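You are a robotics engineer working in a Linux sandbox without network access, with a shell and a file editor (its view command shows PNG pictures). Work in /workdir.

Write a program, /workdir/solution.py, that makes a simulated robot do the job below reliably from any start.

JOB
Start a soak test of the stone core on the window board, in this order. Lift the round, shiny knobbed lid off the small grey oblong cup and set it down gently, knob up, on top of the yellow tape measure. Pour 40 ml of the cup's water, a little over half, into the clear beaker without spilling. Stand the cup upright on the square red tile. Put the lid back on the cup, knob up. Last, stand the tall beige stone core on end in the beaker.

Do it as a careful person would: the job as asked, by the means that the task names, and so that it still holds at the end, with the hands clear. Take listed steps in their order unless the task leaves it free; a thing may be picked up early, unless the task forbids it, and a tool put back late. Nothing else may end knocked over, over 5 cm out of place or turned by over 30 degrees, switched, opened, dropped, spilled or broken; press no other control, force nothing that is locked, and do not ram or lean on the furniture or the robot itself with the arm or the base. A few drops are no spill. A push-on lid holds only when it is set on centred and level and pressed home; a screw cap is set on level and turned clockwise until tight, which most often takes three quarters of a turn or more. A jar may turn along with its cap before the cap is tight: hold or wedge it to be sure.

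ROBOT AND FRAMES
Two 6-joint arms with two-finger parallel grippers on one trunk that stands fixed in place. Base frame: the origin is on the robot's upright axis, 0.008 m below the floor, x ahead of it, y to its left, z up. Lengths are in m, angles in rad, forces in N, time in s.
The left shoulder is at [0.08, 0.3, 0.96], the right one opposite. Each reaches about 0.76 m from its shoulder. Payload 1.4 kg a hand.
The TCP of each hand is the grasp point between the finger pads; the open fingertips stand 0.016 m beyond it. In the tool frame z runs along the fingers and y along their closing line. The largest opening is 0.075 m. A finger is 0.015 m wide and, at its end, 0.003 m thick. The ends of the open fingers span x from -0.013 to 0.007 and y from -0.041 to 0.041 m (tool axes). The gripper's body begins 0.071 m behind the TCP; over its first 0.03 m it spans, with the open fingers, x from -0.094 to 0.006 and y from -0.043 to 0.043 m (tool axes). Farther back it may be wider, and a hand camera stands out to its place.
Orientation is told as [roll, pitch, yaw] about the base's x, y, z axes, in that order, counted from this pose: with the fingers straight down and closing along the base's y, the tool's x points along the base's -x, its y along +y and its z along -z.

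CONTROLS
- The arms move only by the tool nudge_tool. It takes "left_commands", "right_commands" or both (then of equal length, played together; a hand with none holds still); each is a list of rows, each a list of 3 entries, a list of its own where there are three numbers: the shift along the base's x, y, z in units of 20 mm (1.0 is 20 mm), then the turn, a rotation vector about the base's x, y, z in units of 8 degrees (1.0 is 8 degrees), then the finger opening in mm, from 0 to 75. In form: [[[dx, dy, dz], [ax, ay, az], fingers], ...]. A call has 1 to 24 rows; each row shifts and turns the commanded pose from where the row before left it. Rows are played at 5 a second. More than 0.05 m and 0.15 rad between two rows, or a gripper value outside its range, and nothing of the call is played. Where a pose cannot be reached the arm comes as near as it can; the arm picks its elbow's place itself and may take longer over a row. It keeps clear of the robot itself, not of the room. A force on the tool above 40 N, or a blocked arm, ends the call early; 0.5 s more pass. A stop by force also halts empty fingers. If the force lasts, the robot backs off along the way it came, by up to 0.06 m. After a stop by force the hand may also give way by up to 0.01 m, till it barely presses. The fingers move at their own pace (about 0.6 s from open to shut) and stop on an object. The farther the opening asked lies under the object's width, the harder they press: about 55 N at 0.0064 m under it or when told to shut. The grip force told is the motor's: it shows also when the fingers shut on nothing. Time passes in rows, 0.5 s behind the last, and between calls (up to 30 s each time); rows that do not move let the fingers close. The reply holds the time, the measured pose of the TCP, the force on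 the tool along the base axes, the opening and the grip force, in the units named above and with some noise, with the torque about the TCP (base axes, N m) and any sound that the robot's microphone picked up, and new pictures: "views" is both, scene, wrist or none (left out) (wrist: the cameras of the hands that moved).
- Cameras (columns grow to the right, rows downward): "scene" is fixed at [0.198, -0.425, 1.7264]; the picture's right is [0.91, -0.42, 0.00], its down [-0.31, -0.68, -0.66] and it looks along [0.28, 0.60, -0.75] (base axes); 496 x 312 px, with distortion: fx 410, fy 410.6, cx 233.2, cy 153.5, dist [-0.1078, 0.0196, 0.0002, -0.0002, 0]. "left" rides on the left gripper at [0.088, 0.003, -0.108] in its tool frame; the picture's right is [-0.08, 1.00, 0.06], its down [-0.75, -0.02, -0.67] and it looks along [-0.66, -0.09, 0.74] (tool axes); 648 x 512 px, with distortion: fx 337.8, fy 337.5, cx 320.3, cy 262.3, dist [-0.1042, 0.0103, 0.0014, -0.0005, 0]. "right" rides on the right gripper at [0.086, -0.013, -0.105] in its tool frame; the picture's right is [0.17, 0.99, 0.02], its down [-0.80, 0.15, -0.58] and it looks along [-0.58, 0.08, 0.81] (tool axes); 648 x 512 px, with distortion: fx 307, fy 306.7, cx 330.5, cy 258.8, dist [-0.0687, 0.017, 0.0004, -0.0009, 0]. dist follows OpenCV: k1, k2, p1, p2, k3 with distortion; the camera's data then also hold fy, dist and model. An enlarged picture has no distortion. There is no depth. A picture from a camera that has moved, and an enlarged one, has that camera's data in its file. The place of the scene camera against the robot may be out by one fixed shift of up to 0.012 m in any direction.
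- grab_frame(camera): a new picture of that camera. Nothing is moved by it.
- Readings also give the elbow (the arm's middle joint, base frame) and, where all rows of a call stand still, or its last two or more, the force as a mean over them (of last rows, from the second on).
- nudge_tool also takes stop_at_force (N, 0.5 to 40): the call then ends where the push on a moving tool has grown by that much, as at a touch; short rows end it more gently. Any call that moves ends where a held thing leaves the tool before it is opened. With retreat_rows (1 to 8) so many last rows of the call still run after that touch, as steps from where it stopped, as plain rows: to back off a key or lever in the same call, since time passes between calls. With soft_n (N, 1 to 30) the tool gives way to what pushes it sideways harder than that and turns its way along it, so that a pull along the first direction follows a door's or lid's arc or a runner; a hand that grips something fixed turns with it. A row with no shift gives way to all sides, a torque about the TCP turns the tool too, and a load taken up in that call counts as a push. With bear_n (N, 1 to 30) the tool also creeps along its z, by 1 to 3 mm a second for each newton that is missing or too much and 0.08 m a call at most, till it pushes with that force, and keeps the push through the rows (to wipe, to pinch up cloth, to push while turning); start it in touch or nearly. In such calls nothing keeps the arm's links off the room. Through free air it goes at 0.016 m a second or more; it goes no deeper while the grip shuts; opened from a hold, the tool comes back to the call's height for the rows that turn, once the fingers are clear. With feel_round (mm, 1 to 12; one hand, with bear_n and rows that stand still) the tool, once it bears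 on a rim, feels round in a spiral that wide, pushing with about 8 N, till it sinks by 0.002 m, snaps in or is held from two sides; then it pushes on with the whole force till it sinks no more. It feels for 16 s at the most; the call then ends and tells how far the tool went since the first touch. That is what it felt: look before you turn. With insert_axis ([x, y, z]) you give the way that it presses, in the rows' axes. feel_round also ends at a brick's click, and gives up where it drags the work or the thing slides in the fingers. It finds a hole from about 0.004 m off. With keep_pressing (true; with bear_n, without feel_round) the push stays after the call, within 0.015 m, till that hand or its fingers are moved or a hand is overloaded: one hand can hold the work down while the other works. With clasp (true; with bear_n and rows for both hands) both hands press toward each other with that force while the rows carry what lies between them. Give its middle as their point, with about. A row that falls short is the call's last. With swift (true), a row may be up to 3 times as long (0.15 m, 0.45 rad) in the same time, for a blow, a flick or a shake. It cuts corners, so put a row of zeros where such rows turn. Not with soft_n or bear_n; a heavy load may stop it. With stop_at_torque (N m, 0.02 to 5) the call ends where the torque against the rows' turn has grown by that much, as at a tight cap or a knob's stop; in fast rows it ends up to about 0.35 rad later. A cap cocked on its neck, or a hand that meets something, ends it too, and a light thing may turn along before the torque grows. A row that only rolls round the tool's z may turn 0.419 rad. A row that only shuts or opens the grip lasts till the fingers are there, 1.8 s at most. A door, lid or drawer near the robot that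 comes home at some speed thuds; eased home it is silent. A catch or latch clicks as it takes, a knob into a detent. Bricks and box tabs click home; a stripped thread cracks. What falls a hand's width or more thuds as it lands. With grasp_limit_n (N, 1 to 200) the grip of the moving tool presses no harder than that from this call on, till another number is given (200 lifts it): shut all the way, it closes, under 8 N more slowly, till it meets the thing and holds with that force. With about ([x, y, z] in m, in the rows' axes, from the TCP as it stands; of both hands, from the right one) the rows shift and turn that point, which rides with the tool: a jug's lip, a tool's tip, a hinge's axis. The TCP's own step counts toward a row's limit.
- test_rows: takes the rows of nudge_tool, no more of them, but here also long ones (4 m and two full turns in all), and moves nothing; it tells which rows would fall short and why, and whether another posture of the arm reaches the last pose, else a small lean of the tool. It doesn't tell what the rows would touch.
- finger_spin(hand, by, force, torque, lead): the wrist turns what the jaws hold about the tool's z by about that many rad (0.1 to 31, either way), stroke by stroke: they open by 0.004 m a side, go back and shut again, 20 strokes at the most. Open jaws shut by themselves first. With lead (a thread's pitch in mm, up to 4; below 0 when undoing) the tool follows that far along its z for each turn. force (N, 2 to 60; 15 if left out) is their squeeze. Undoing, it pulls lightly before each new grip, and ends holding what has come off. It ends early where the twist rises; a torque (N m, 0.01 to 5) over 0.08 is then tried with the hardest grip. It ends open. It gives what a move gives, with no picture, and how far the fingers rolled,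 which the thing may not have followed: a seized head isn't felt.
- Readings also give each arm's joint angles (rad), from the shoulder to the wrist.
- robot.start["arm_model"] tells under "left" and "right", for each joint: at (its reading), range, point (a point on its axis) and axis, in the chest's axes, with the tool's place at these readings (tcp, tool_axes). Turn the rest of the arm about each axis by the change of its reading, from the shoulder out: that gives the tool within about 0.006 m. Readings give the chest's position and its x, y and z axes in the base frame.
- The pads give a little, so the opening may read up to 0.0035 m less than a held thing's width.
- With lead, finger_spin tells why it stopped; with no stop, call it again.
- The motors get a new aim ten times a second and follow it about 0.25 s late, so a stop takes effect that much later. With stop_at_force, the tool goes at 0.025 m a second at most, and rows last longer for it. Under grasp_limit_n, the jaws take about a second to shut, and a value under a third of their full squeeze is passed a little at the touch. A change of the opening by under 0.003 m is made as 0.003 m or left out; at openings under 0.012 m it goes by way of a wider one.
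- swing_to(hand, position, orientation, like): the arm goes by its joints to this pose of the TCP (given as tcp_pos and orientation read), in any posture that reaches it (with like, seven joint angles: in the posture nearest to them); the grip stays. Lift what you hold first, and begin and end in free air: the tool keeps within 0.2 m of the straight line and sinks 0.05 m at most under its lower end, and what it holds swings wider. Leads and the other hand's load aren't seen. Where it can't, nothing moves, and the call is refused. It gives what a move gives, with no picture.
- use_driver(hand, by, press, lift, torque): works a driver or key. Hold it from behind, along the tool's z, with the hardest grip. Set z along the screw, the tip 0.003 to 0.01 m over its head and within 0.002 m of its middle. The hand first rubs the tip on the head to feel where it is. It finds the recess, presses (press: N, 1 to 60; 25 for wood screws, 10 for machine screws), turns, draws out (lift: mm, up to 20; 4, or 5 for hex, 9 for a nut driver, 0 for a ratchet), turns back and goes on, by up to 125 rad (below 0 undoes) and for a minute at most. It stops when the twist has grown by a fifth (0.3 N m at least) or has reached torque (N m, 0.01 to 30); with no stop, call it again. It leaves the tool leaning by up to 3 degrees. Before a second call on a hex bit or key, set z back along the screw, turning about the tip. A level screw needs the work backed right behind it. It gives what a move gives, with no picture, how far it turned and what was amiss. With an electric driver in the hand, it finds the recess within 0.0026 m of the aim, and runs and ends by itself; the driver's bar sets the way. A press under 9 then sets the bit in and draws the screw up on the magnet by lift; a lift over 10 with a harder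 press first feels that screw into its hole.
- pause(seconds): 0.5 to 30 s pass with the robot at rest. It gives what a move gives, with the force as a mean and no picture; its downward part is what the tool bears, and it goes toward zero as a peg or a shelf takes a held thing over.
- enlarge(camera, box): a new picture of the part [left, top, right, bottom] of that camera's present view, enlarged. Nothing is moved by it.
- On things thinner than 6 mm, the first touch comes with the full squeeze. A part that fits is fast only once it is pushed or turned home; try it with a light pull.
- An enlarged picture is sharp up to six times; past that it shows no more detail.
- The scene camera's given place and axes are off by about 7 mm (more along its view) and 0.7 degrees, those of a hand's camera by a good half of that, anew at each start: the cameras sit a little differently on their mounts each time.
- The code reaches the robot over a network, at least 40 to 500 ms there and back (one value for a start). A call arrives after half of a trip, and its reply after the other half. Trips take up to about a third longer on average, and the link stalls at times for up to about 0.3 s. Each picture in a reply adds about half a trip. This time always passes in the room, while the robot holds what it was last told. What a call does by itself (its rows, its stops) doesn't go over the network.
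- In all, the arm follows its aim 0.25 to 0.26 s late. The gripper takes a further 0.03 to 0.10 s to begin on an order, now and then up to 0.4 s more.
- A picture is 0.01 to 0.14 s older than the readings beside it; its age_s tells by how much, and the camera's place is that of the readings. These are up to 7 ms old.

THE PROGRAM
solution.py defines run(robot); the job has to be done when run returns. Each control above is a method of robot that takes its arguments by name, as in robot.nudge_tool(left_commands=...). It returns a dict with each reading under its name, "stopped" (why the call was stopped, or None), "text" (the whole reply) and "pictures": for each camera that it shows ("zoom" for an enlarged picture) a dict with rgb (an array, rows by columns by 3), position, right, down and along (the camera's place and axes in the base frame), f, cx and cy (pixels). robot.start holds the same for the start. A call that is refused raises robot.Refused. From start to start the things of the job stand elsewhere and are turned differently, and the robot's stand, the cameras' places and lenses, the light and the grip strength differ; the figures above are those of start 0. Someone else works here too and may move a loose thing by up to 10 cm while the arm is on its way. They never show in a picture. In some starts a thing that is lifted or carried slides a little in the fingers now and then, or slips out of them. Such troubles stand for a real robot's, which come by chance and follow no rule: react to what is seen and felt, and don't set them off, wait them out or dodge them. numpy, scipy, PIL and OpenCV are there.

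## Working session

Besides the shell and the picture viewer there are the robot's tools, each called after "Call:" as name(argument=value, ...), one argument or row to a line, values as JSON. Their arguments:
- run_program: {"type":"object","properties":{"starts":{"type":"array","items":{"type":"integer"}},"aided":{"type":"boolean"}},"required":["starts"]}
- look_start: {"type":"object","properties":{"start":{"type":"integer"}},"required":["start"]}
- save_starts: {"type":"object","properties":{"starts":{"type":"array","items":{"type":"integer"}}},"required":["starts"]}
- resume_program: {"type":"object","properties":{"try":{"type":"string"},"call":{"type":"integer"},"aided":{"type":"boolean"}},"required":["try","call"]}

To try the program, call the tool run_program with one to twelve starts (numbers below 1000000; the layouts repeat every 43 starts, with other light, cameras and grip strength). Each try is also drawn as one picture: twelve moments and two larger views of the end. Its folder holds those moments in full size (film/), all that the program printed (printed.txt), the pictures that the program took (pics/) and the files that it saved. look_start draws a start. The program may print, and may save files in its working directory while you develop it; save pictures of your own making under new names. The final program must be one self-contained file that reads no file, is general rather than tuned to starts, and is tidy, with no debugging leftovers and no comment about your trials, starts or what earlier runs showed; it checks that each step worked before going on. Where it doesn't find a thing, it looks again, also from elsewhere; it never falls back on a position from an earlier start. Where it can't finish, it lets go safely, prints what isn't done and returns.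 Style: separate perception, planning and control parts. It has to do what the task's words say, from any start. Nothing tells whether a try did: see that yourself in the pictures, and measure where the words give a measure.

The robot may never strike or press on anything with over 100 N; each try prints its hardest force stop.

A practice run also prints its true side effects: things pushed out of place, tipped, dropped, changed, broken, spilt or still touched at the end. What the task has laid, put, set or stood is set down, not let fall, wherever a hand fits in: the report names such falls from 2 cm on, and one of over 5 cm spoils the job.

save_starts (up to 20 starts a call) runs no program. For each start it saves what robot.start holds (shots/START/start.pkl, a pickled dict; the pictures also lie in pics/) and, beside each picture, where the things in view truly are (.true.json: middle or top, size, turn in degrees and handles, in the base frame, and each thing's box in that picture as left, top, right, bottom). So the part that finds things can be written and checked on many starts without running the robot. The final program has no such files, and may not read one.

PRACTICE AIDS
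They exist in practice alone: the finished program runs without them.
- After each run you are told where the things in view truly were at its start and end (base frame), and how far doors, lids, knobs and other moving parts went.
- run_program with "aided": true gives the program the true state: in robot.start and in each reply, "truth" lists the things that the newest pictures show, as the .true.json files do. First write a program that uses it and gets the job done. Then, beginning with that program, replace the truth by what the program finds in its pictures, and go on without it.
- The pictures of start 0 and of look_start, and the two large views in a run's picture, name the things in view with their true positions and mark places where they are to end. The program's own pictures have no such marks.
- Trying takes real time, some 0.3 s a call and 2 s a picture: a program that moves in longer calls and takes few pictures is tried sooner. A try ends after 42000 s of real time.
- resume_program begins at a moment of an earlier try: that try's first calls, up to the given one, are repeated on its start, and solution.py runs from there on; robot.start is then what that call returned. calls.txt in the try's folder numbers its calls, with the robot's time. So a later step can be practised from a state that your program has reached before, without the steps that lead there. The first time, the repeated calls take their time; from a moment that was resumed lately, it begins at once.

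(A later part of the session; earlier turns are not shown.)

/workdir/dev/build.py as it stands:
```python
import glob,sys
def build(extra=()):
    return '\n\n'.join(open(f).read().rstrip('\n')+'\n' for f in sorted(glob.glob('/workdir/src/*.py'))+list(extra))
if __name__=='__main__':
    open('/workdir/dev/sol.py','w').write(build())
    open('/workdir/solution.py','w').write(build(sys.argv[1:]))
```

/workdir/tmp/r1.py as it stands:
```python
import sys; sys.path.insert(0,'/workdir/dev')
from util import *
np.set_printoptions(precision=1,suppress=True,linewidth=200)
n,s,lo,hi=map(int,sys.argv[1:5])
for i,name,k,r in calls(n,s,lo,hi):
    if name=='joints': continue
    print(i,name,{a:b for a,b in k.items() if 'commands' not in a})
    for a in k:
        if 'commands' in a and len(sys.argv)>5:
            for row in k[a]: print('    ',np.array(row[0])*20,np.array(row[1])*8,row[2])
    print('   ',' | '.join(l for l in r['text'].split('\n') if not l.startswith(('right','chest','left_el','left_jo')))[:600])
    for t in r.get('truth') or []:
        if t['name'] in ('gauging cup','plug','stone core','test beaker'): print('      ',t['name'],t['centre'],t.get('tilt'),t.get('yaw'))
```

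```bash
cd /workdir; cat src/70_arm.py src/75_hand.py
```

```text
# ======================================================================================
# Control: one arm
# ======================================================================================

BRISK, STEADY, SLOW, GENTLE = 0.18, 0.12, 0.06, 0.02
ROW_TIME = 0.2


class Arm:
    """Moves a hand to true poses, in spite of its soft joints and their friction."""

    # How far each joint sags under a load (rad per N m), and rests short of its command: always
    # (rad), and besides by a share of its sag.
    SOFTNESS = np.array([0.0125] * 3 + [0.1] * 3)
    LAG = np.array([0.004, 0.007, 0.008, 0.006, 0.0055, 0.004])
    DRAG = np.array([0, 0.12, 0.16, 0.05, 0.05, 0])
    LEVERS = np.array([0.2, 0.2, 0.2, 0.15, 0.15, 0.15])

    def __init__(self, robot, side):
        self.robot, self.side = robot, side
        self.errors = ArmErrors(Linkage(robot.start, side))
        self.opening, self.load, self.lost = WIDE_OPEN, 0.0, False
        self.way, self.trim, self.blocks = np.zeros(6), np.zeros(6), []
        self._read(robot.start)
        self.command = self.aim = self.posture.tool
        self.mount = inv(self.posture.tool) @ camera_pose(robot.start["pictures"][side])
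        self.view = View(robot.start["pictures"][side], self.errors, self.posture)

    @property
    def tool(self):
        """The tool's true pose."""
        return self.errors.true_tool(self.posture)

    def picture(self):
        """A new view from the hand's camera."""
        picture = self.robot.grab_frame(camera=self.side)["pictures"][self.side]
        self._note(camera_pose(picture) @ inv(self.mount), self.posture.opening)
        self.view = View(picture, self.errors, self.posture)
        return self.view

    def close_up(self, points):
        """An enlarged view of the part of the last picture that shows some points."""
        pixels = self.view.project(points)
        corners = np.clip([pixels.min(0) - 10, pixels.max(0) + 10], 0, self.view.lens.size - 1)
        reply = self.robot.enlarge(camera=self.side, box=corners.astype(int).ravel().tolist())
        return View(reply["pictures"]["zoom"], self.errors, self.posture)

    def follow(self, path, speed):
        """Move along true tool poses, setting off and arriving softly."""
        path = np.r_[line(self.aim, path[0])[:-1], path]
        joints, steps = self._joints(path), step_between(path[:-1], path[1:])
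        effort = np.max([norm(steps[:, :3], axis=1), 0.25 * norm(steps[:, 3:], axis=1),
                         (self.LEVERS * abs(np.diff(joints, axis=0))).max(1)], axis=0)
        run = np.r_[0, np.cumsum(effort + 1e-9)]
        rows = np.arange(int(np.ceil(run[-1] / speed / ROW_TIME)) + 2)
        pace = np.minimum(np.minimum(rows + 1, len(rows) - rows - 0.5), 3)
        marks = run[-1] * np.cumsum(pace) / pace.sum()
        self._play(np.column_stack([np.interp(marks, run, each) for each in joints.T]))

    def move(self, goal, speed=SLOW):
        """Move straight to a true tool pose."""
        self.follow(goal[None], speed)

    def swing(self, goal):
        """Swing round the arm's base to a true tool pose."""
        self.follow(arc(self.aim, goal, self.errors.linkage.base), BRISK)

    def fold(self, goal):
        """Make the hand narrow and draw it straight in, and only then swing it round to a pose."""
        base = self.errors.linkage.base
        self.set_fingers(0.03)
        if self.aim[0, 3] > goal[0, 3] + 0.08:
            self.move(shifted(self.aim, [-0.04, 0, 0.01]))
        angle = bearing(self.aim[:3, 3] - base) - bearing(goal[:3, 3] - base)
        self.follow(arc(swung(goal, base, angle), goal, base), BRISK)

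    def settle(self, goal, tolerance, point=(0, 0, 0)):
        """Work a point of the tool to where it belongs at a pose close by."""
        if norm(self.tool[:3, 3] - self.aim[:3, 3]) > 0.014:
            raise Trouble(f"something holds up the {self.side} hand")
        wanted = self._joints(goal)
        for _ in range(5):
            if norm(apply(self.tool, point) - apply(goal, point)) < tolerance:
                return
            miss = wanted - self._joints(self.tool)
            turning = (miss * self.way < 0) & (abs(miss) > 0.002)
            moved = wanted - self._joints(self.aim)
            self.trim = self.trim + np.where(turning, 0.3, 0.9) * (miss - moved)
            self.way, self.aim = np.where(turning, np.sign(miss), self.way), goal
            self._play([wanted])

    def set_fingers(self, opening, **options):
        """Open or shut the fingers, and wait for them."""
        self.opening = opening
        self._send(self._holding_command()[None], **options)

    def bear(self, load):
        """Take up a load (kg) on the spot, or hand it over."""
        loads = np.linspace(self.load, load, 2 + int(abs(load - self.load) / 0.2))[1:]
        self.load = load
        self._play([self._joints(self.aim)] * len(loads), loads)

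    def weigh(self):
        """Work out the load from how far the joints give."""
        joints = self.posture.joints
        given = joints - self.errors.nominal.inverse(self.command)[0] + self.LAG * self.way
        sag = self._sag(joints) - self.DRAG * abs(self._sag(joints)) * self.way
        self.load = max(given @ sag / (sag @ sag), 0)

    def shun(self):
        """Have later plans keep away from the present posture, if they can."""
        self.blocks.append(self.posture.joints)

    def _sag(self, joints):
        return self.SOFTNESS * self.errors.nominal.torques(joints, 1.0, np.zeros(4))

    def _joints(self, tools):
        return self.errors.linkage.inverse(tools)[0]

    def _read(self, reply):
        rotation = Rotation.from_euler("xyz", reply[self.side + "_orientation"]).as_matrix()
        self._note(pose(reply[self.side + "_tcp_pos"], rotation @ FINGERS_DOWN),
                   reply[self.side + "_opening"])

    def _note(self, tool, opening):
        joints = self.errors.nominal.inverse(tool)[0]
        self.posture = Posture(tool, joints, opening, self.load, self.way)

    def _play(self, joints, loads=()):
        """Go through true joint angles, one set to a row."""
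        commands, last = [], self._joints(self.aim)
        for angles, load in zip_longest(joints, loads, fillvalue=self.load):
            self.way = np.clip(self.way + (angles - last) / 0.002, -1, 1)
            self.trim, last = self.trim * np.exp(-norm(angles - last) / 0.3), angles
            sag = load * self._sag(angles)
            commands.append(angles - self.errors.offsets(angles, load, self.way) - sag
                            + (self.LAG + self.DRAG * abs(sag)) * self.way + self.trim)
        self.aim = self.errors.linkage.forward(last)[0]
        self._send(self.errors.nominal.forward(np.array(commands))[0])

    def _send(self, commands, **options):
        rows = []
        for step in step_between(np.r_[[self.command], commands[:-1]], commands):
            parts = 1 + int(max(norm(step[:3]) / 0.049, norm(step[3:]) / 0.147))
            rows += parts * [[(step[:3] / parts / 0.02).tolist(),
                              (step[3:] / parts / (8 * DEG)).tolist(), 1000 * self.opening]]
        self.command = commands[-1]
        for first in range(0, len(rows), 24):
            reply = self.robot.nudge_tool(
                **{self.side + "_commands": rows[first:first + 24]}, **options)
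            self._read(reply)
            self._check(reply)

    def _check(self, reply):
        """If a call was cut short, take up the arm's present pose as its aim."""
        stopped = reply["stopped"]
        if stopped or "out of reach" in reply["text"]:
            self.command = self.posture.tool if stopped else self._holding_command()
            self.aim, self.trim = self.tool, np.zeros(6)
            self.lost = "left the tool" in (stopped or "")
            if not self.lost:
                self.shun()
            raise Trouble(f"the {self.side} arm stopped: {stopped or 'a pose was out of reach'}")

    def _holding_command(self):
        joints = self.posture.joints
        return self.errors.nominal.forward(joints - self.load * self._sag(joints))[0]
# ======================================================================================
# Control: looking, taking, pouring and setting down
# ======================================================================================

def expect(thing, before):
    """Make sure that a thing still stands where it was."""
    if thing.missing or norm(thing.foot - before[:3, 3]) > 0.012:
        raise Trouble(f"the {thing.name} isn't where it was")


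class Hand(Arm):
    """An arm at work on the board.

    The grip is the held thing's pose in the tool frame; slid is how far that has changed.
    """

    MOST_SLIDE, CALM_WATER = 0.012, 0.55

    def __init__(self, robot, side):
        super().__init__(robot, side)
        self.scene = self.held = self.grasps = self.grip = None
        self.slid, self.tours = 0.0, 0

    def planner(self, laden=True):
        cargo = apply(self.grip, self.held.shape.skin) if self.held and laden else NO_CARGO
        opening = max(self.opening, self.posture.opening)
        return Planner(self, self.scene, self.held, opening, cargo)

    def go(self, goal):
        """Go to a pose round whatever is in the way."""
        if norm(step_between(self.aim, goal)) > 1e-3:
            self.follow(self.planner().route(self.aim, goal), STEADY if self.held else BRISK)

    def look(self):
        """Take a picture and learn from it; gives the things that it showed."""
        view = self.picture()
        self._feel_grip()
        if self.held:
            grip = seat(view, self.held, self.grip)
            if grip is None:
                self.slid += self.MOST_SLIDE
            else:
                self.slid += norm((inv(grip) - inv(self.grip))[:3, 3])
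                self.grip = grip
            self.held.pose = view.tool @ self.grip
        return self.scene.update(view, self.held)

    def _feel_grip(self):
        thing = self.held
        if thing and (self.lost or self.posture.opening < self.grasps.width - 0.012):
            thing.pose, thing.missing = self.tool @ self.grip, True
            thing.foot[2] = self.scene.board.height
            self.held, self.load, self.lost = None, 0.0, False
            raise Trouble(f"the {thing.name} slipped out of the fingers")

    def _expect_firm(self):
        if self.slid >= self.MOST_SLIDE:
            raise BadGrip(f"the {self.held.name} has slid in the fingers")

    def face(self, thing, near, suits=None):
        """Go where the camera shows a thing, close to a pose; suits may rule out camera places."""
        tools = np.r_[[near], viewpoints(self, thing.middle, bool(self.held))]
        camera = self.view.carried_to(np.eye(4))
        cargo = self.held.solids(self.grip) if self.held else []
        points = apply(thing.pose, thing.shape.corners)
        seen, eyes = camera.sees(apply(inv(tools), points), cargo), apply(tools, camera.eye)
        lifted = np.broadcast_to(points + 0.003 * UP, (*seen.shape, 3))
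        for solid in self.scene.screens(thing, self.held, self.scene.lid):
            seen &= ~solid.hides(eyes[:, None], lifted)
        shown = seen.mean(1) * (suits(eyes) if suits else 1)
        for eye in thing.poor_eyes:
            shown *= np.where(norm(eyes - eye, axis=1) < 0.05, 0.5, 1)
        self.go(self.planner().outlook(tools, shown, near))

    def inspect(self, thing, near):
        """Look whether a thing still stands where it is thought to."""
        before = thing.pose
        self.face(thing, near)
        if thing not in self.look():
            thing.missing = True
        expect(thing, before)

    def search(self, thing, points):
        """Look for a missing thing at each of the points, each time from a new place."""
        for point in points:
            if thing.missing:
                thing.poor_eyes.append(self.view.eye)
                with suppress(Trouble):
                    self.face(replace(thing, pose=pose(point), shape=SEARCHED), self.aim,
                              lambda eyes: self.scene.overlooks(eyes - 0.02 * UP, thing))
                    self.look()
        if thing.missing:
            raise (BadGrip if self.held else Trouble)(f"the {thing.name} can't be found")

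    def measure_water(self, least=0.0):
        """Look into the standing cup; gives the volume of its water, once that lies calm."""
        cup, low = self.scene.cup, HOLLOW.waterline(0.008)

        def suits(eyes):
            shown = HOLLOW.shows(apply(inv(cup.pose), eyes)[:, None], low).mean(1)
            return np.minimum(shown / 0.35, 1)

        before = cup.pose
        self.face(cup, self.aim, suits)
        self.look()
        expect(cup, before)
        for _ in range(3):
            volume, clarity = gauge(self.close_up(apply(cup.pose, cup.shape.corners)), cup)
            if clarity > self.CALM_WATER:
                break
            self.robot.pause(seconds=2)
        if volume <= least or clarity < self.CALM_WATER - 0.1 * len(cup.poor_eyes):
            cup.poor_eyes.append(self.view.eye)
            raise Trouble("the water in the cup doesn't show")
        return volume

    def take(self, move):
        """Grasp a thing and lift it."""
        thing, hold, self.grasps = move.thing, move.hold, move.grasps

        def goal():
            return turned_like(thing, hold.frame) @ hold.grasp

        self.opening = self.grasps.opening
        self.go(backed(goal()))
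        if thing not in self.look() and not thing.missing:
            self.inspect(thing, self.aim)
            self.go(backed(goal()))
        expect(thing, hold.frame)
        approach = line(backed(goal(), STAND_OFF - 0.015), shifted(goal(), 0.001 * UP))
        if not Planner(self, self.scene, thing, self.opening).allows(approach):
            raise Trouble(f"there is no room for the hand at the {thing.name}")
        self.follow(approach, SLOW)
        self.look()
        expect(thing, hold.frame)
        self.settle(goal(), 0.0025)
        self.set_fingers(0.0, grasp_limit_n=self.grasps.force)
        if abs(self.posture.opening - self.grasps.width) > 0.005:
            raise Trouble(f"the fingers missed the {thing.name}")
        self.grip = squared(inv(self.tool) @ turned_like(thing, hold.frame), hold.grasp)
        self.held, self.slid, self.lost = thing, 0.0, False
        self._lift(high=move.place.base is not None)

    def _lift(self, high):
        thing, origin = self.held, Place(spot=self.held.pose)
        self.bear(thing.mass)
        self.move(shifted(self.aim, LIFT * UP))
        self.weigh()
        self.look()
        if high and self.slid < self.MOST_SLIDE:
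            self._rise()
            self.look()
        if self.slid >= self.MOST_SLIDE:
            self.put(origin)
            raise Trouble(f"the {thing.name} slid in the fingers")

    def _rise(self):
        """Lift the held thing straight up to the height at which it is carried."""
        low = self.scene.beaker.top[2] + 0.02 - (self.aim @ self.grip)[2, 3]
        self._toward(shifted(self.aim, max(low, 0) * UP))

    def _toward(self, goal):
        """Move straight toward a pose, as far as the arm reaches."""
        path = line(self.aim, goal)
        within_reach = np.cumprod(self.errors.linkage.inverse(path[1:])[1] > 0.03).sum()
        self.follow(path[:1 + within_reach], SLOW)

    def _expect_clear(self, cost, task):
        """Make sure that a task with the held thing can be done."""
        if np.isinf(cost):
            lost_sight = any(thing.missing for thing in self.scene.things)
            raise (Trouble if lost_sight else BadGrip)(f"the hand has no room to {task}")

    def put(self, place):
        """Set the held thing down softly, let go, and make sure that it stands there."""
        thing, base = self.held, place.base
        hold = self.planner(False).hold(place.frames(thing), inv(self.grip)[None], rise=place.rise)
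        self._expect_clear(hold.cost, f"set the {thing.name} down")

        def goal(rise):
            return pose(place.point + rise * UP, hold.frame[:3, :3]) @ inv(self.grip)

        if base:
            with suppress(NoOutlook):
                self.inspect(base, goal(place.rise + 0.015))
        self.go(goal(place.rise))
        for rise in (0.105, 0.065, 0.008) if place.inside else (0.007,):
            before = base and base.pose
            self.move(goal(rise))
            self.look()
            if base:
                expect(base, before)
                self.settle(goal(rise), 0.002, self.grip[:3, 3])
        self.move(goal(-0.003), GENTLE)
        self.let_go()
        self.inspect(thing, self.aim)
        if not place.holds(thing):
            raise Trouble(f"the {thing.name} doesn't stand well in its place")

    def let_go(self):
        """Hand the weight over to what is underneath, open the fingers and draw them back."""
        thing, self.held = self.held, None
        self.bear(0.0)
        thing.pose = self.tool @ self.grip
        self.set_fingers(self.grasps.opening)
        self.move(backed(self.aim))

    def back_off(self):
        """After trouble, get clear of the things nearby."""
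        with suppress(Trouble):
            self._feel_grip()
        if self.held:
            self._rise()
        else:
            if not self.opening:
                self.set_fingers(self.grasps.opening)
            self._toward(backed(self.aim))

    def pour(self, water, keep):
        """Tilt the cup over the beaker, so that it keeps only so much of its water.

        A slow trickle would run down the cup's outside, so the stream is cut off while it's full.
        """
        beaker = self.scene.beaker
        way, cost = self.planner().pour(beaker, inv(self.grip))
        self._expect_clear(cost, "tilt the cup over the beaker")

        def tools(tilts):
            return pouring(beaker, *way, tilts) @ inv(self.grip)

        self.inspect(beaker, tools(0))
        self._expect_firm()
        self.go(tools(0))
        before, tilts = beaker.pose, pouring_tilts(water.left, keep, way[0])
        approach = tools(np.linspace(0, tilts[0], 12))
        try:
            self.follow(approach, STEADY)
            self.look()
            expect(beaker, before)
            self._expect_firm()
            self.settle(tools(tilts[0]), 0.004)
            water.left = None
            self._play(self._joints(tools(tilts[1:])))
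        finally:
            if self.held and not self.lost:
                nearest = norm(step_between(self.aim, approach), axis=1).argmin()
                self.follow(approach[nearest::-1], STEADY)
```

View /workdir/runs/028_start198/film.png

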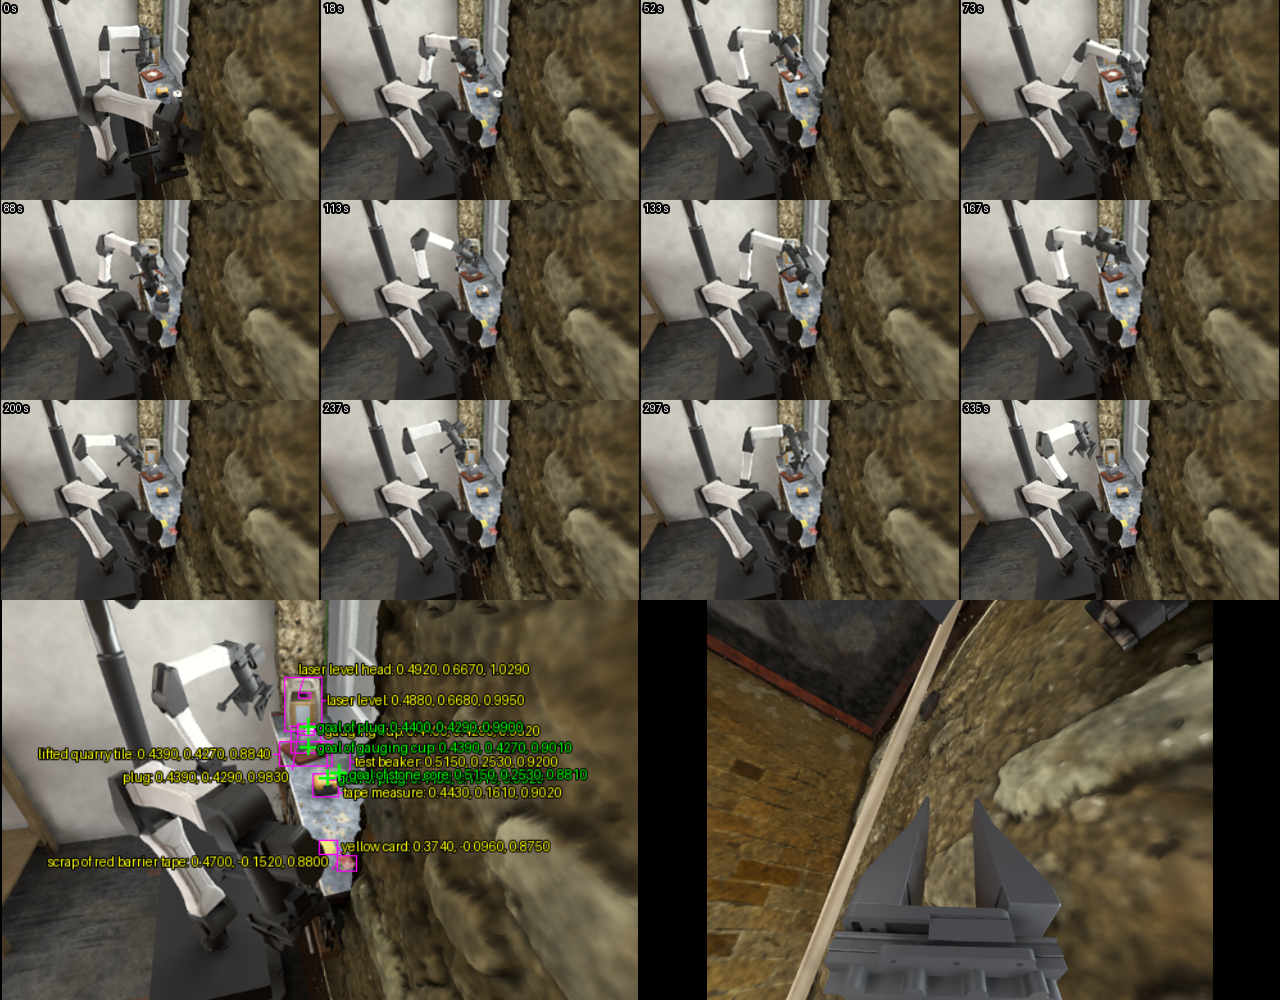

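```bash
cd /workdir; cat dev/dry.py; sed -n 160,196p runs/028_start198/trace.txt | cut -c1-260; cat tmp/v1.py
```

```text
def _dry(self,water,keep):
    beaker=self.scene.beaker
    way,cost=self.planner().pour(beaker,inv(self.grip)); _say('== dry pour',way/DEG,cost)
    if np.isinf(cost): raise BadGrip('no pour')
    t=pouring(beaker,*way,0)@inv(self.grip); self.inspect(beaker,t); self._expect_firm(); self.go(t); self.look(); water.left=None; water.full+=DOSE
Hand.pour=_dry
[110 148s]      vs truth lid [-14   0   3] cup [-15  -1   3] beak [-13  -1   1] tile [-15   0   3]
[110 148s] == move left core to beaker pitch 60 cost 0.6
[110 148s] >> left take core cpu 22
[111 153s]    mv l 16 at [ 452  -27 1039] err [-0.8 -0.9 -0.3] [-0.1  0.3 -0. ] open 69.8
[112 153s]      align False [0. 0. 0.] [0. 0. 0.]
[112 153s]    look +core 80/95 [ 1.1 -1.2 -0.9]
[112 153s]      vs truth core [-15  -1   1]
[113 155s]    mv l 8 at [ 510  -49 1004] err [-0.8  0.6  1.6] [-0.3  0.3 -0.2] open 69.8
[114 155s]      align False [0. 0. 0.] [0. 0. 0.]
[114 155s]    look +core 74/97 [-0.1  1.1 -0.8]
[114 155s]      vs truth core [-15   0   2]
[115 156s]    mv l 1 at [ 510  -48 1004] err [ 1.  -0.8  1.3] [-0.2 -0.3  0.1] open 69.8
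[116 158s]    mv l 1 at [ 510  -48 1004] err [ 0.3 -1.5  1.6] [-0.1 -0.2  0.1] open 54.9
[117 159s]    mv l 4 at [ 510  -48 1004] err [ 1.4 -0.   0.7] [ 0.1 -0.4  0.1] open 54.9
[118 160s]    mv l 5 at [ 510  -48 1029] err [ 0.7  1.2 -4.5] [0.7 0.2 0.2] open 54.9
[119 160s]      align False [0. 0. 0.] [0. 0. 0.]
[119 160s]    look H:core 73/95 [ 0.2 -0.1 -1.5][0.3 0.5 0.2]
[119 160s]      vs truth core [-15   1   1] tilt 1.0/1
[120 164s]    mv l 11 at [ 510  -48 1115] err [ 0.5  0.8 -1.9] [0.5 0.1 0.2] open 54.9
[121 164s]      align False [0. 0. 0.] [0. 0. 0.]
[121 164s]    look H:core 74/97 [-0.  -0.1 -1.4][-0.   0.4  0. ]
[121 164s]      vs truth core [-15   0   1] tilt 0.7/1
[121 164s] >> left put cpu 22
[121 164s] >> left inspect beaker cpu 22
[122 167s] !! STOPPED stopped in row 10 (left hand): the held thing left the tool; the commanded pose is now the measured one ['time_s: 166.7', 'heard: thud, thud', 'stopped in row 10 (left hand): the held thing left the tool; the commanded pose is now the mea
[122 167s] !! TROUBLE in inspect the left arm stopped: stopped in row 10 (left hand): the held thing left the tool; the commanded pose is now the measured one
[122 167s] !! TROUBLE in put the left arm stopped: stopped in row 10 (left hand): the held thing left the tool; the commanded pose is now the measured one
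[122 167s] >> left back_off cpu 22
[123 168s]    mv l 1 at [ 435   80 1152] err [ 0.7 -0.3  3.6] [-0.4 -0.5  0.1] open 69.9
[124 170s]    mv l 8 at [ 371   94 1177] err [1.  0.3 0.1] [-0.  -0.1 -0.1] open 69.9
[125 173s]    mv l 7 at [ 349  128 1118] err [1.  0.9 0.9] [-0.1 -0.1  0.3] open 69.9
[126 173s]    look +tape 92/93 [-1.   0.2 -0.6] ?core 100/21 [ 3.9  0.6 -0.4] ?core 68/49 [-3.8  0.1 -0. ] ?core 58/38 [ 1.   0.3 -0.1] ?core 61/56 [ 1.8  0.2 -0.2] ?core 65/35 [-0.8  0.4 -0.1] ?core 85/37 [ 1.4 -0.8  0.1] ?core 63/41 [-10.6  -0.8  -0.4] +beak
[126 173s]      vs truth tape [-15   0   2] beak [-13   0   1]
[127 175s]    mv l 4 at [ 390  145 1084] err [-0.8  1.5  0.4] [0.  0.1 0.1] open 69.9
[128 175s]    look +tape 88/98 [ 0.3  0.1 -1.1] ?core 99/21 [-10.1  -8.2   0.4] ?core 62/25 [-3.1  1.1 -0.3] ?core 55/38 [ 2.7 -0.  -0.3] ?core 100/35 [-4.1  4.3  0.6] ?core 80/32 [-0.  -0.3  0. ] ?core 65/44 [-17.5  -1.6   0.1] ?core 94/42 [-4.4 -4.6 -0.6] +b
[128 175s]      vs truth tape [-15   0   1] beak [-14   0   1]
[129 177s]    mv l 4 at [ 356  193 1084] err [-0.7  1.4 -1.2] [ 0.1  0.3 -0.1] open 69.9
import sys; sys.path.insert(0,'/workdir/dev')
from util import *
n,s=map(int,sys.argv[1:3]); L=eval(sys.argv[3]); ims=[]
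for i,name,k,r in calls(n,s):
    if i in L and r.get('pictures'):
        for p in r['pictures'].values(): im=flip(p['rgb']); cv2.putText(im,str(i),(5,25),0,.8,(255,255,0),2); ims.append(im)
sheet(ims,int(sys.argv[4]) if len(sys.argv)>4 else 3,'tmp/a.png',float(sys.argv[5]) if len(sys.argv)>5 else 1)
```

```bash
cd /workdir; OMP_NUM_THREADS=1 python3 tmp/r1.py 28 198 117 123 v | cut -c1-420
```

```text
117 nudge_tool {}
     [ 6.  -0.3  6.7] [-1.  -1.9  0.6] 0.0
     [ 3.9 -2.6 16.1] [-1.9 -2.2  0.2] 0.0
     [ 3.4 -2.2 16.4] [-1.9 -2.2  0.2] 0.0
     [ 3.  -1.7 16.6] [-1.9 -2.2  0.2] 0.0
    time_s: 158.9 | left_tcp_pos: [0.5221, -0.0545, 1.0231] | left_orientation: [-0.032, -1.131, -0.319] | left_wrist_force: [5.1, -5.0, -1.4] | left_moment: [0.08, 0.17, -0.05] | left_opening: 0.0549 | left_grasp_force: 54.7 | left joints allow a turn about the tool's z of: [2.269, -1.745]
       plug [0.439, 0.429, 0.983] 0 -32.0
       gauging cup [0.44, 0.429, 0.932] 0 20.0
       test beaker [0.515, 0.253, 0.92] 0 -73.0
       stone core [0.525, -0.049, 0.947] 0 175.0
118 nudge_tool {}
     [-0.6  0.5 16.3] [-0.5 -0.5 -0. ] 0.0
     [-2.1  2.  15.5] [-0.6 -0.6 -0. ] 0.0
     [-0.9  0.8  8.9] [-0. -0. -0.] 0.0
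     [-0.5  0.4  5.1] [-0.  0. -0.] 0.0
     [-0.2  0.1  1.7] [-0.  0. -0.] 0.0
    time_s: 160.5 | left_tcp_pos: [0.5214, -0.0533, 1.0427] | left_orientation: [-0.016, -1.117, -0.332] | left_wrist_force: [-0.2, 1.0, -10.5] | left_moment: [-0.13, -0.09, -0.01] | left_opening: 0.0549 | left_grasp_force: 55.1 | left joints allow a turn about the tool's z of: [2.269, -1.745]
       plug [0.439, 0.429, 0.983] 0 -32.0
       gauging cup [0.44, 0.429, 0.932] 0 20.0
       test beaker [0.515, 0.253, 0.92] 0 -73.0
       stone core [0.524, -0.047, 0.966] 1 175.0
119 grab_frame {'camera': 'left'}
    taken
       plug [0.439, 0.429, 0.983] 0 -32.0
       gauging cup [0.44, 0.429, 0.932] 0 20.0
       test beaker [0.515, 0.253, 0.92] 0 -73.0
       stone core [0.524, -0.047, 0.966] 1 175.0
120 nudge_tool {}
     [-0.4  0.3  3.4] [ 0.   0.1 -0. ] 0.0
     [-0.4  0.4  6.3] [ 0.1  0.1 -0. ] 0.0
     [ 1.  -0.9  2.8] [ 0.6  0.7 -0. ] 0.0
     [ 0.1 -0.1  7.2] [ 0.3  0.3 -0. ] 0.0
     [-0.8  0.8 11.1] [ 0.  0. -0.] 0.0
     [-0.8  0.7 10.3] [ 0.  0. -0.] 0.0
     [-0.7  0.6  9.3] [ 0.  0. -0.] 0.0
     [-0.7  0.6  8.5] [ 0.  0. -0.] 0.0
     [-0.5  0.5  6.5] [ 0.  0. -0.] 0.0
     [-0.3  0.3  3.7] [ 0.  0. -0.] 0.0
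     [-0.1  0.1  1.2] [ 0.  0. -0.] 0.0
    time_s: 163.5 | left_tcp_pos: [0.5207, -0.0533, 1.1315] | left_orientation: [-0.024, -1.119, -0.325] | left_wrist_force: [0.8, -1.2, -6.3] | left_moment: [-0.03, -0.04, -0.07] | left_opening: 0.0549 | left_grasp_force: 55.2 | left joints allow a turn about the tool's z of: [2.269, -1.745]
       plug [0.439, 0.429, 0.983] 0 -32.0
       gauging cup [0.44, 0.429, 0.932] 0 20.0
       test beaker [0.515, 0.253, 0.92] 0 -73.0
       stone core [0.524, -0.046, 1.055] 1 175.0
121 grab_frame {'camera': 'left'}
    taken
       plug [0.439, 0.429, 0.983] 0 -32.0
       gauging cup [0.44, 0.429, 0.932] 0 20.0
       test beaker [0.515, 0.253, 0.92] 0 -73.0
       stone core [0.524, -0.046, 1.055] 1 175.0
122 nudge_tool {}
     [-7.1  3.5  7. ] [-0.9 -0.9 -0.1] 0.0
     [-9.5  2.9 -1.1] [-0.1  0.1 -0.3] 0.0
     [-14.2   8.   -1.9] [-0.2  0.2 -0.2] 0.0
     [-14.9  11.5  -2.3] [-0.   0.2  0. ] 0.0
     [-17.2  13.3  -2.4] [0.  0.2 0. ] 0.0
     [-18.2  14.1  -2.6] [0.  0.2 0. ] 0.0
     [-17.4  14.4  -2.7] [0.  0.2 0.1] 0.0
     [ 9.2 28.1 -5.3] [-0.1  0.2  3.9] 0.0
     [ 4.3 23.6 -5.4] [-0.1  0.2  3.2] 0.0
     [ 2.9 23.8 -5.5] [-0.1  0.2  3.2] 0.0
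     [ 1.5 24.  -5.6] [-0.1  0.2  3.3] 0.0
     [ 0.  24.  -5.7] [-0.1  0.2  3.4] 0.0
     [-1.4 24.  -5.8] [-0.1  0.2  3.4] 0.0
     [-3.  23.9 -5.9] [-0.1  0.2  3.5] 0.0
     [-4.5 23.6 -6.1] [-0.2  0.2  3.6] 0.0
     [-6.2 23.3 -6.4] [-0.2  0.2  3.7] 0.0
     [-9.5 23.3 -9.4] [0.1 1.  3.8] 0.0
     [-10.2  22.3  -7.8] [-0.1  0.6  3.8] 0.0
     [-9.1 17.8 -5.6] [-0.2  0.2  3.3] 0.0
     [-6.  10.4 -3.4] [-0.1  0.1  2. ] 0.0
     [-2.1  3.4 -1.2] [-0.   0.   0.7] 0.0
    time_s: 166.7 | left_tcp_pos: [0.4444, 0.0757, 1.1713] | left_orientation: [-0.321, -1.268, 0.11] | left_wrist_force: [-0.8, -0.8, -1.1] | left_moment: [0.01, 0.01, 0.01] | left_opening: 0.0 | left_grasp_force: 39.5 | left joints allow a turn about the tool's z of: [2.269, -1.745] | heard: thud, thud | stopped in row 10 (left hand): the held thing left the tool; the commanded pose is now the measured one
       plug [0.439, 0.429, 0.983] 0 -32.0
       gauging cup [0.44, 0.429, 0.932] 0 20.0
       test beaker [0.515, 0.253, 0.92] 0 -73.0
       stone core [0.275, 0.059, 0.088] 23 160.0
123 nudge_tool {}
     [ 0. -0.  0.] [-0. -0.  0.] 70.0
    time_s: 167.9 | left_tcp_pos: [0.4445, 0.0757, 1.1713] | left_orientation: [-0.321, -1.268, 0.11] | left_wrist_force: [1.1, 0.4, 0.7] | left_mean force: [0.48, -0.79, 0.56] | left_moment: [0.01, 0.02, 0.03] | left_opening: 0.0699 | left_grasp_force: 0.1 | left joints allow a turn about the tool's z of: [2.269, -1.745]
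       plug [0.439, 0.429, 0.983] 0 -32.0
       gauging cup [0.44, 0.429, 0.932] 0 20.0
       test beaker [0.515, 0.253, 0.92] 0 -73.0
       stone core [0.337, 0.275, 0.044] 96 -138.0
```

```bash
cd /workdir; python3 dev/build.py dev/spy.py dev/dry.py; tail -5 solution.py | cut -c1-120
```

```text
    beaker=self.scene.beaker
    way,cost=self.planner().pour(beaker,inv(self.grip)); _say('== dry pour',way/DEG,cost)
    if np.isinf(cost): raise BadGrip('no pour')
    t=pouring(beaker,*way,0)@inv(self.grip); self.inspect(beaker,t); self._expect_firm(); self.go(t); self.look(); water
Hand.pour=_dry
```

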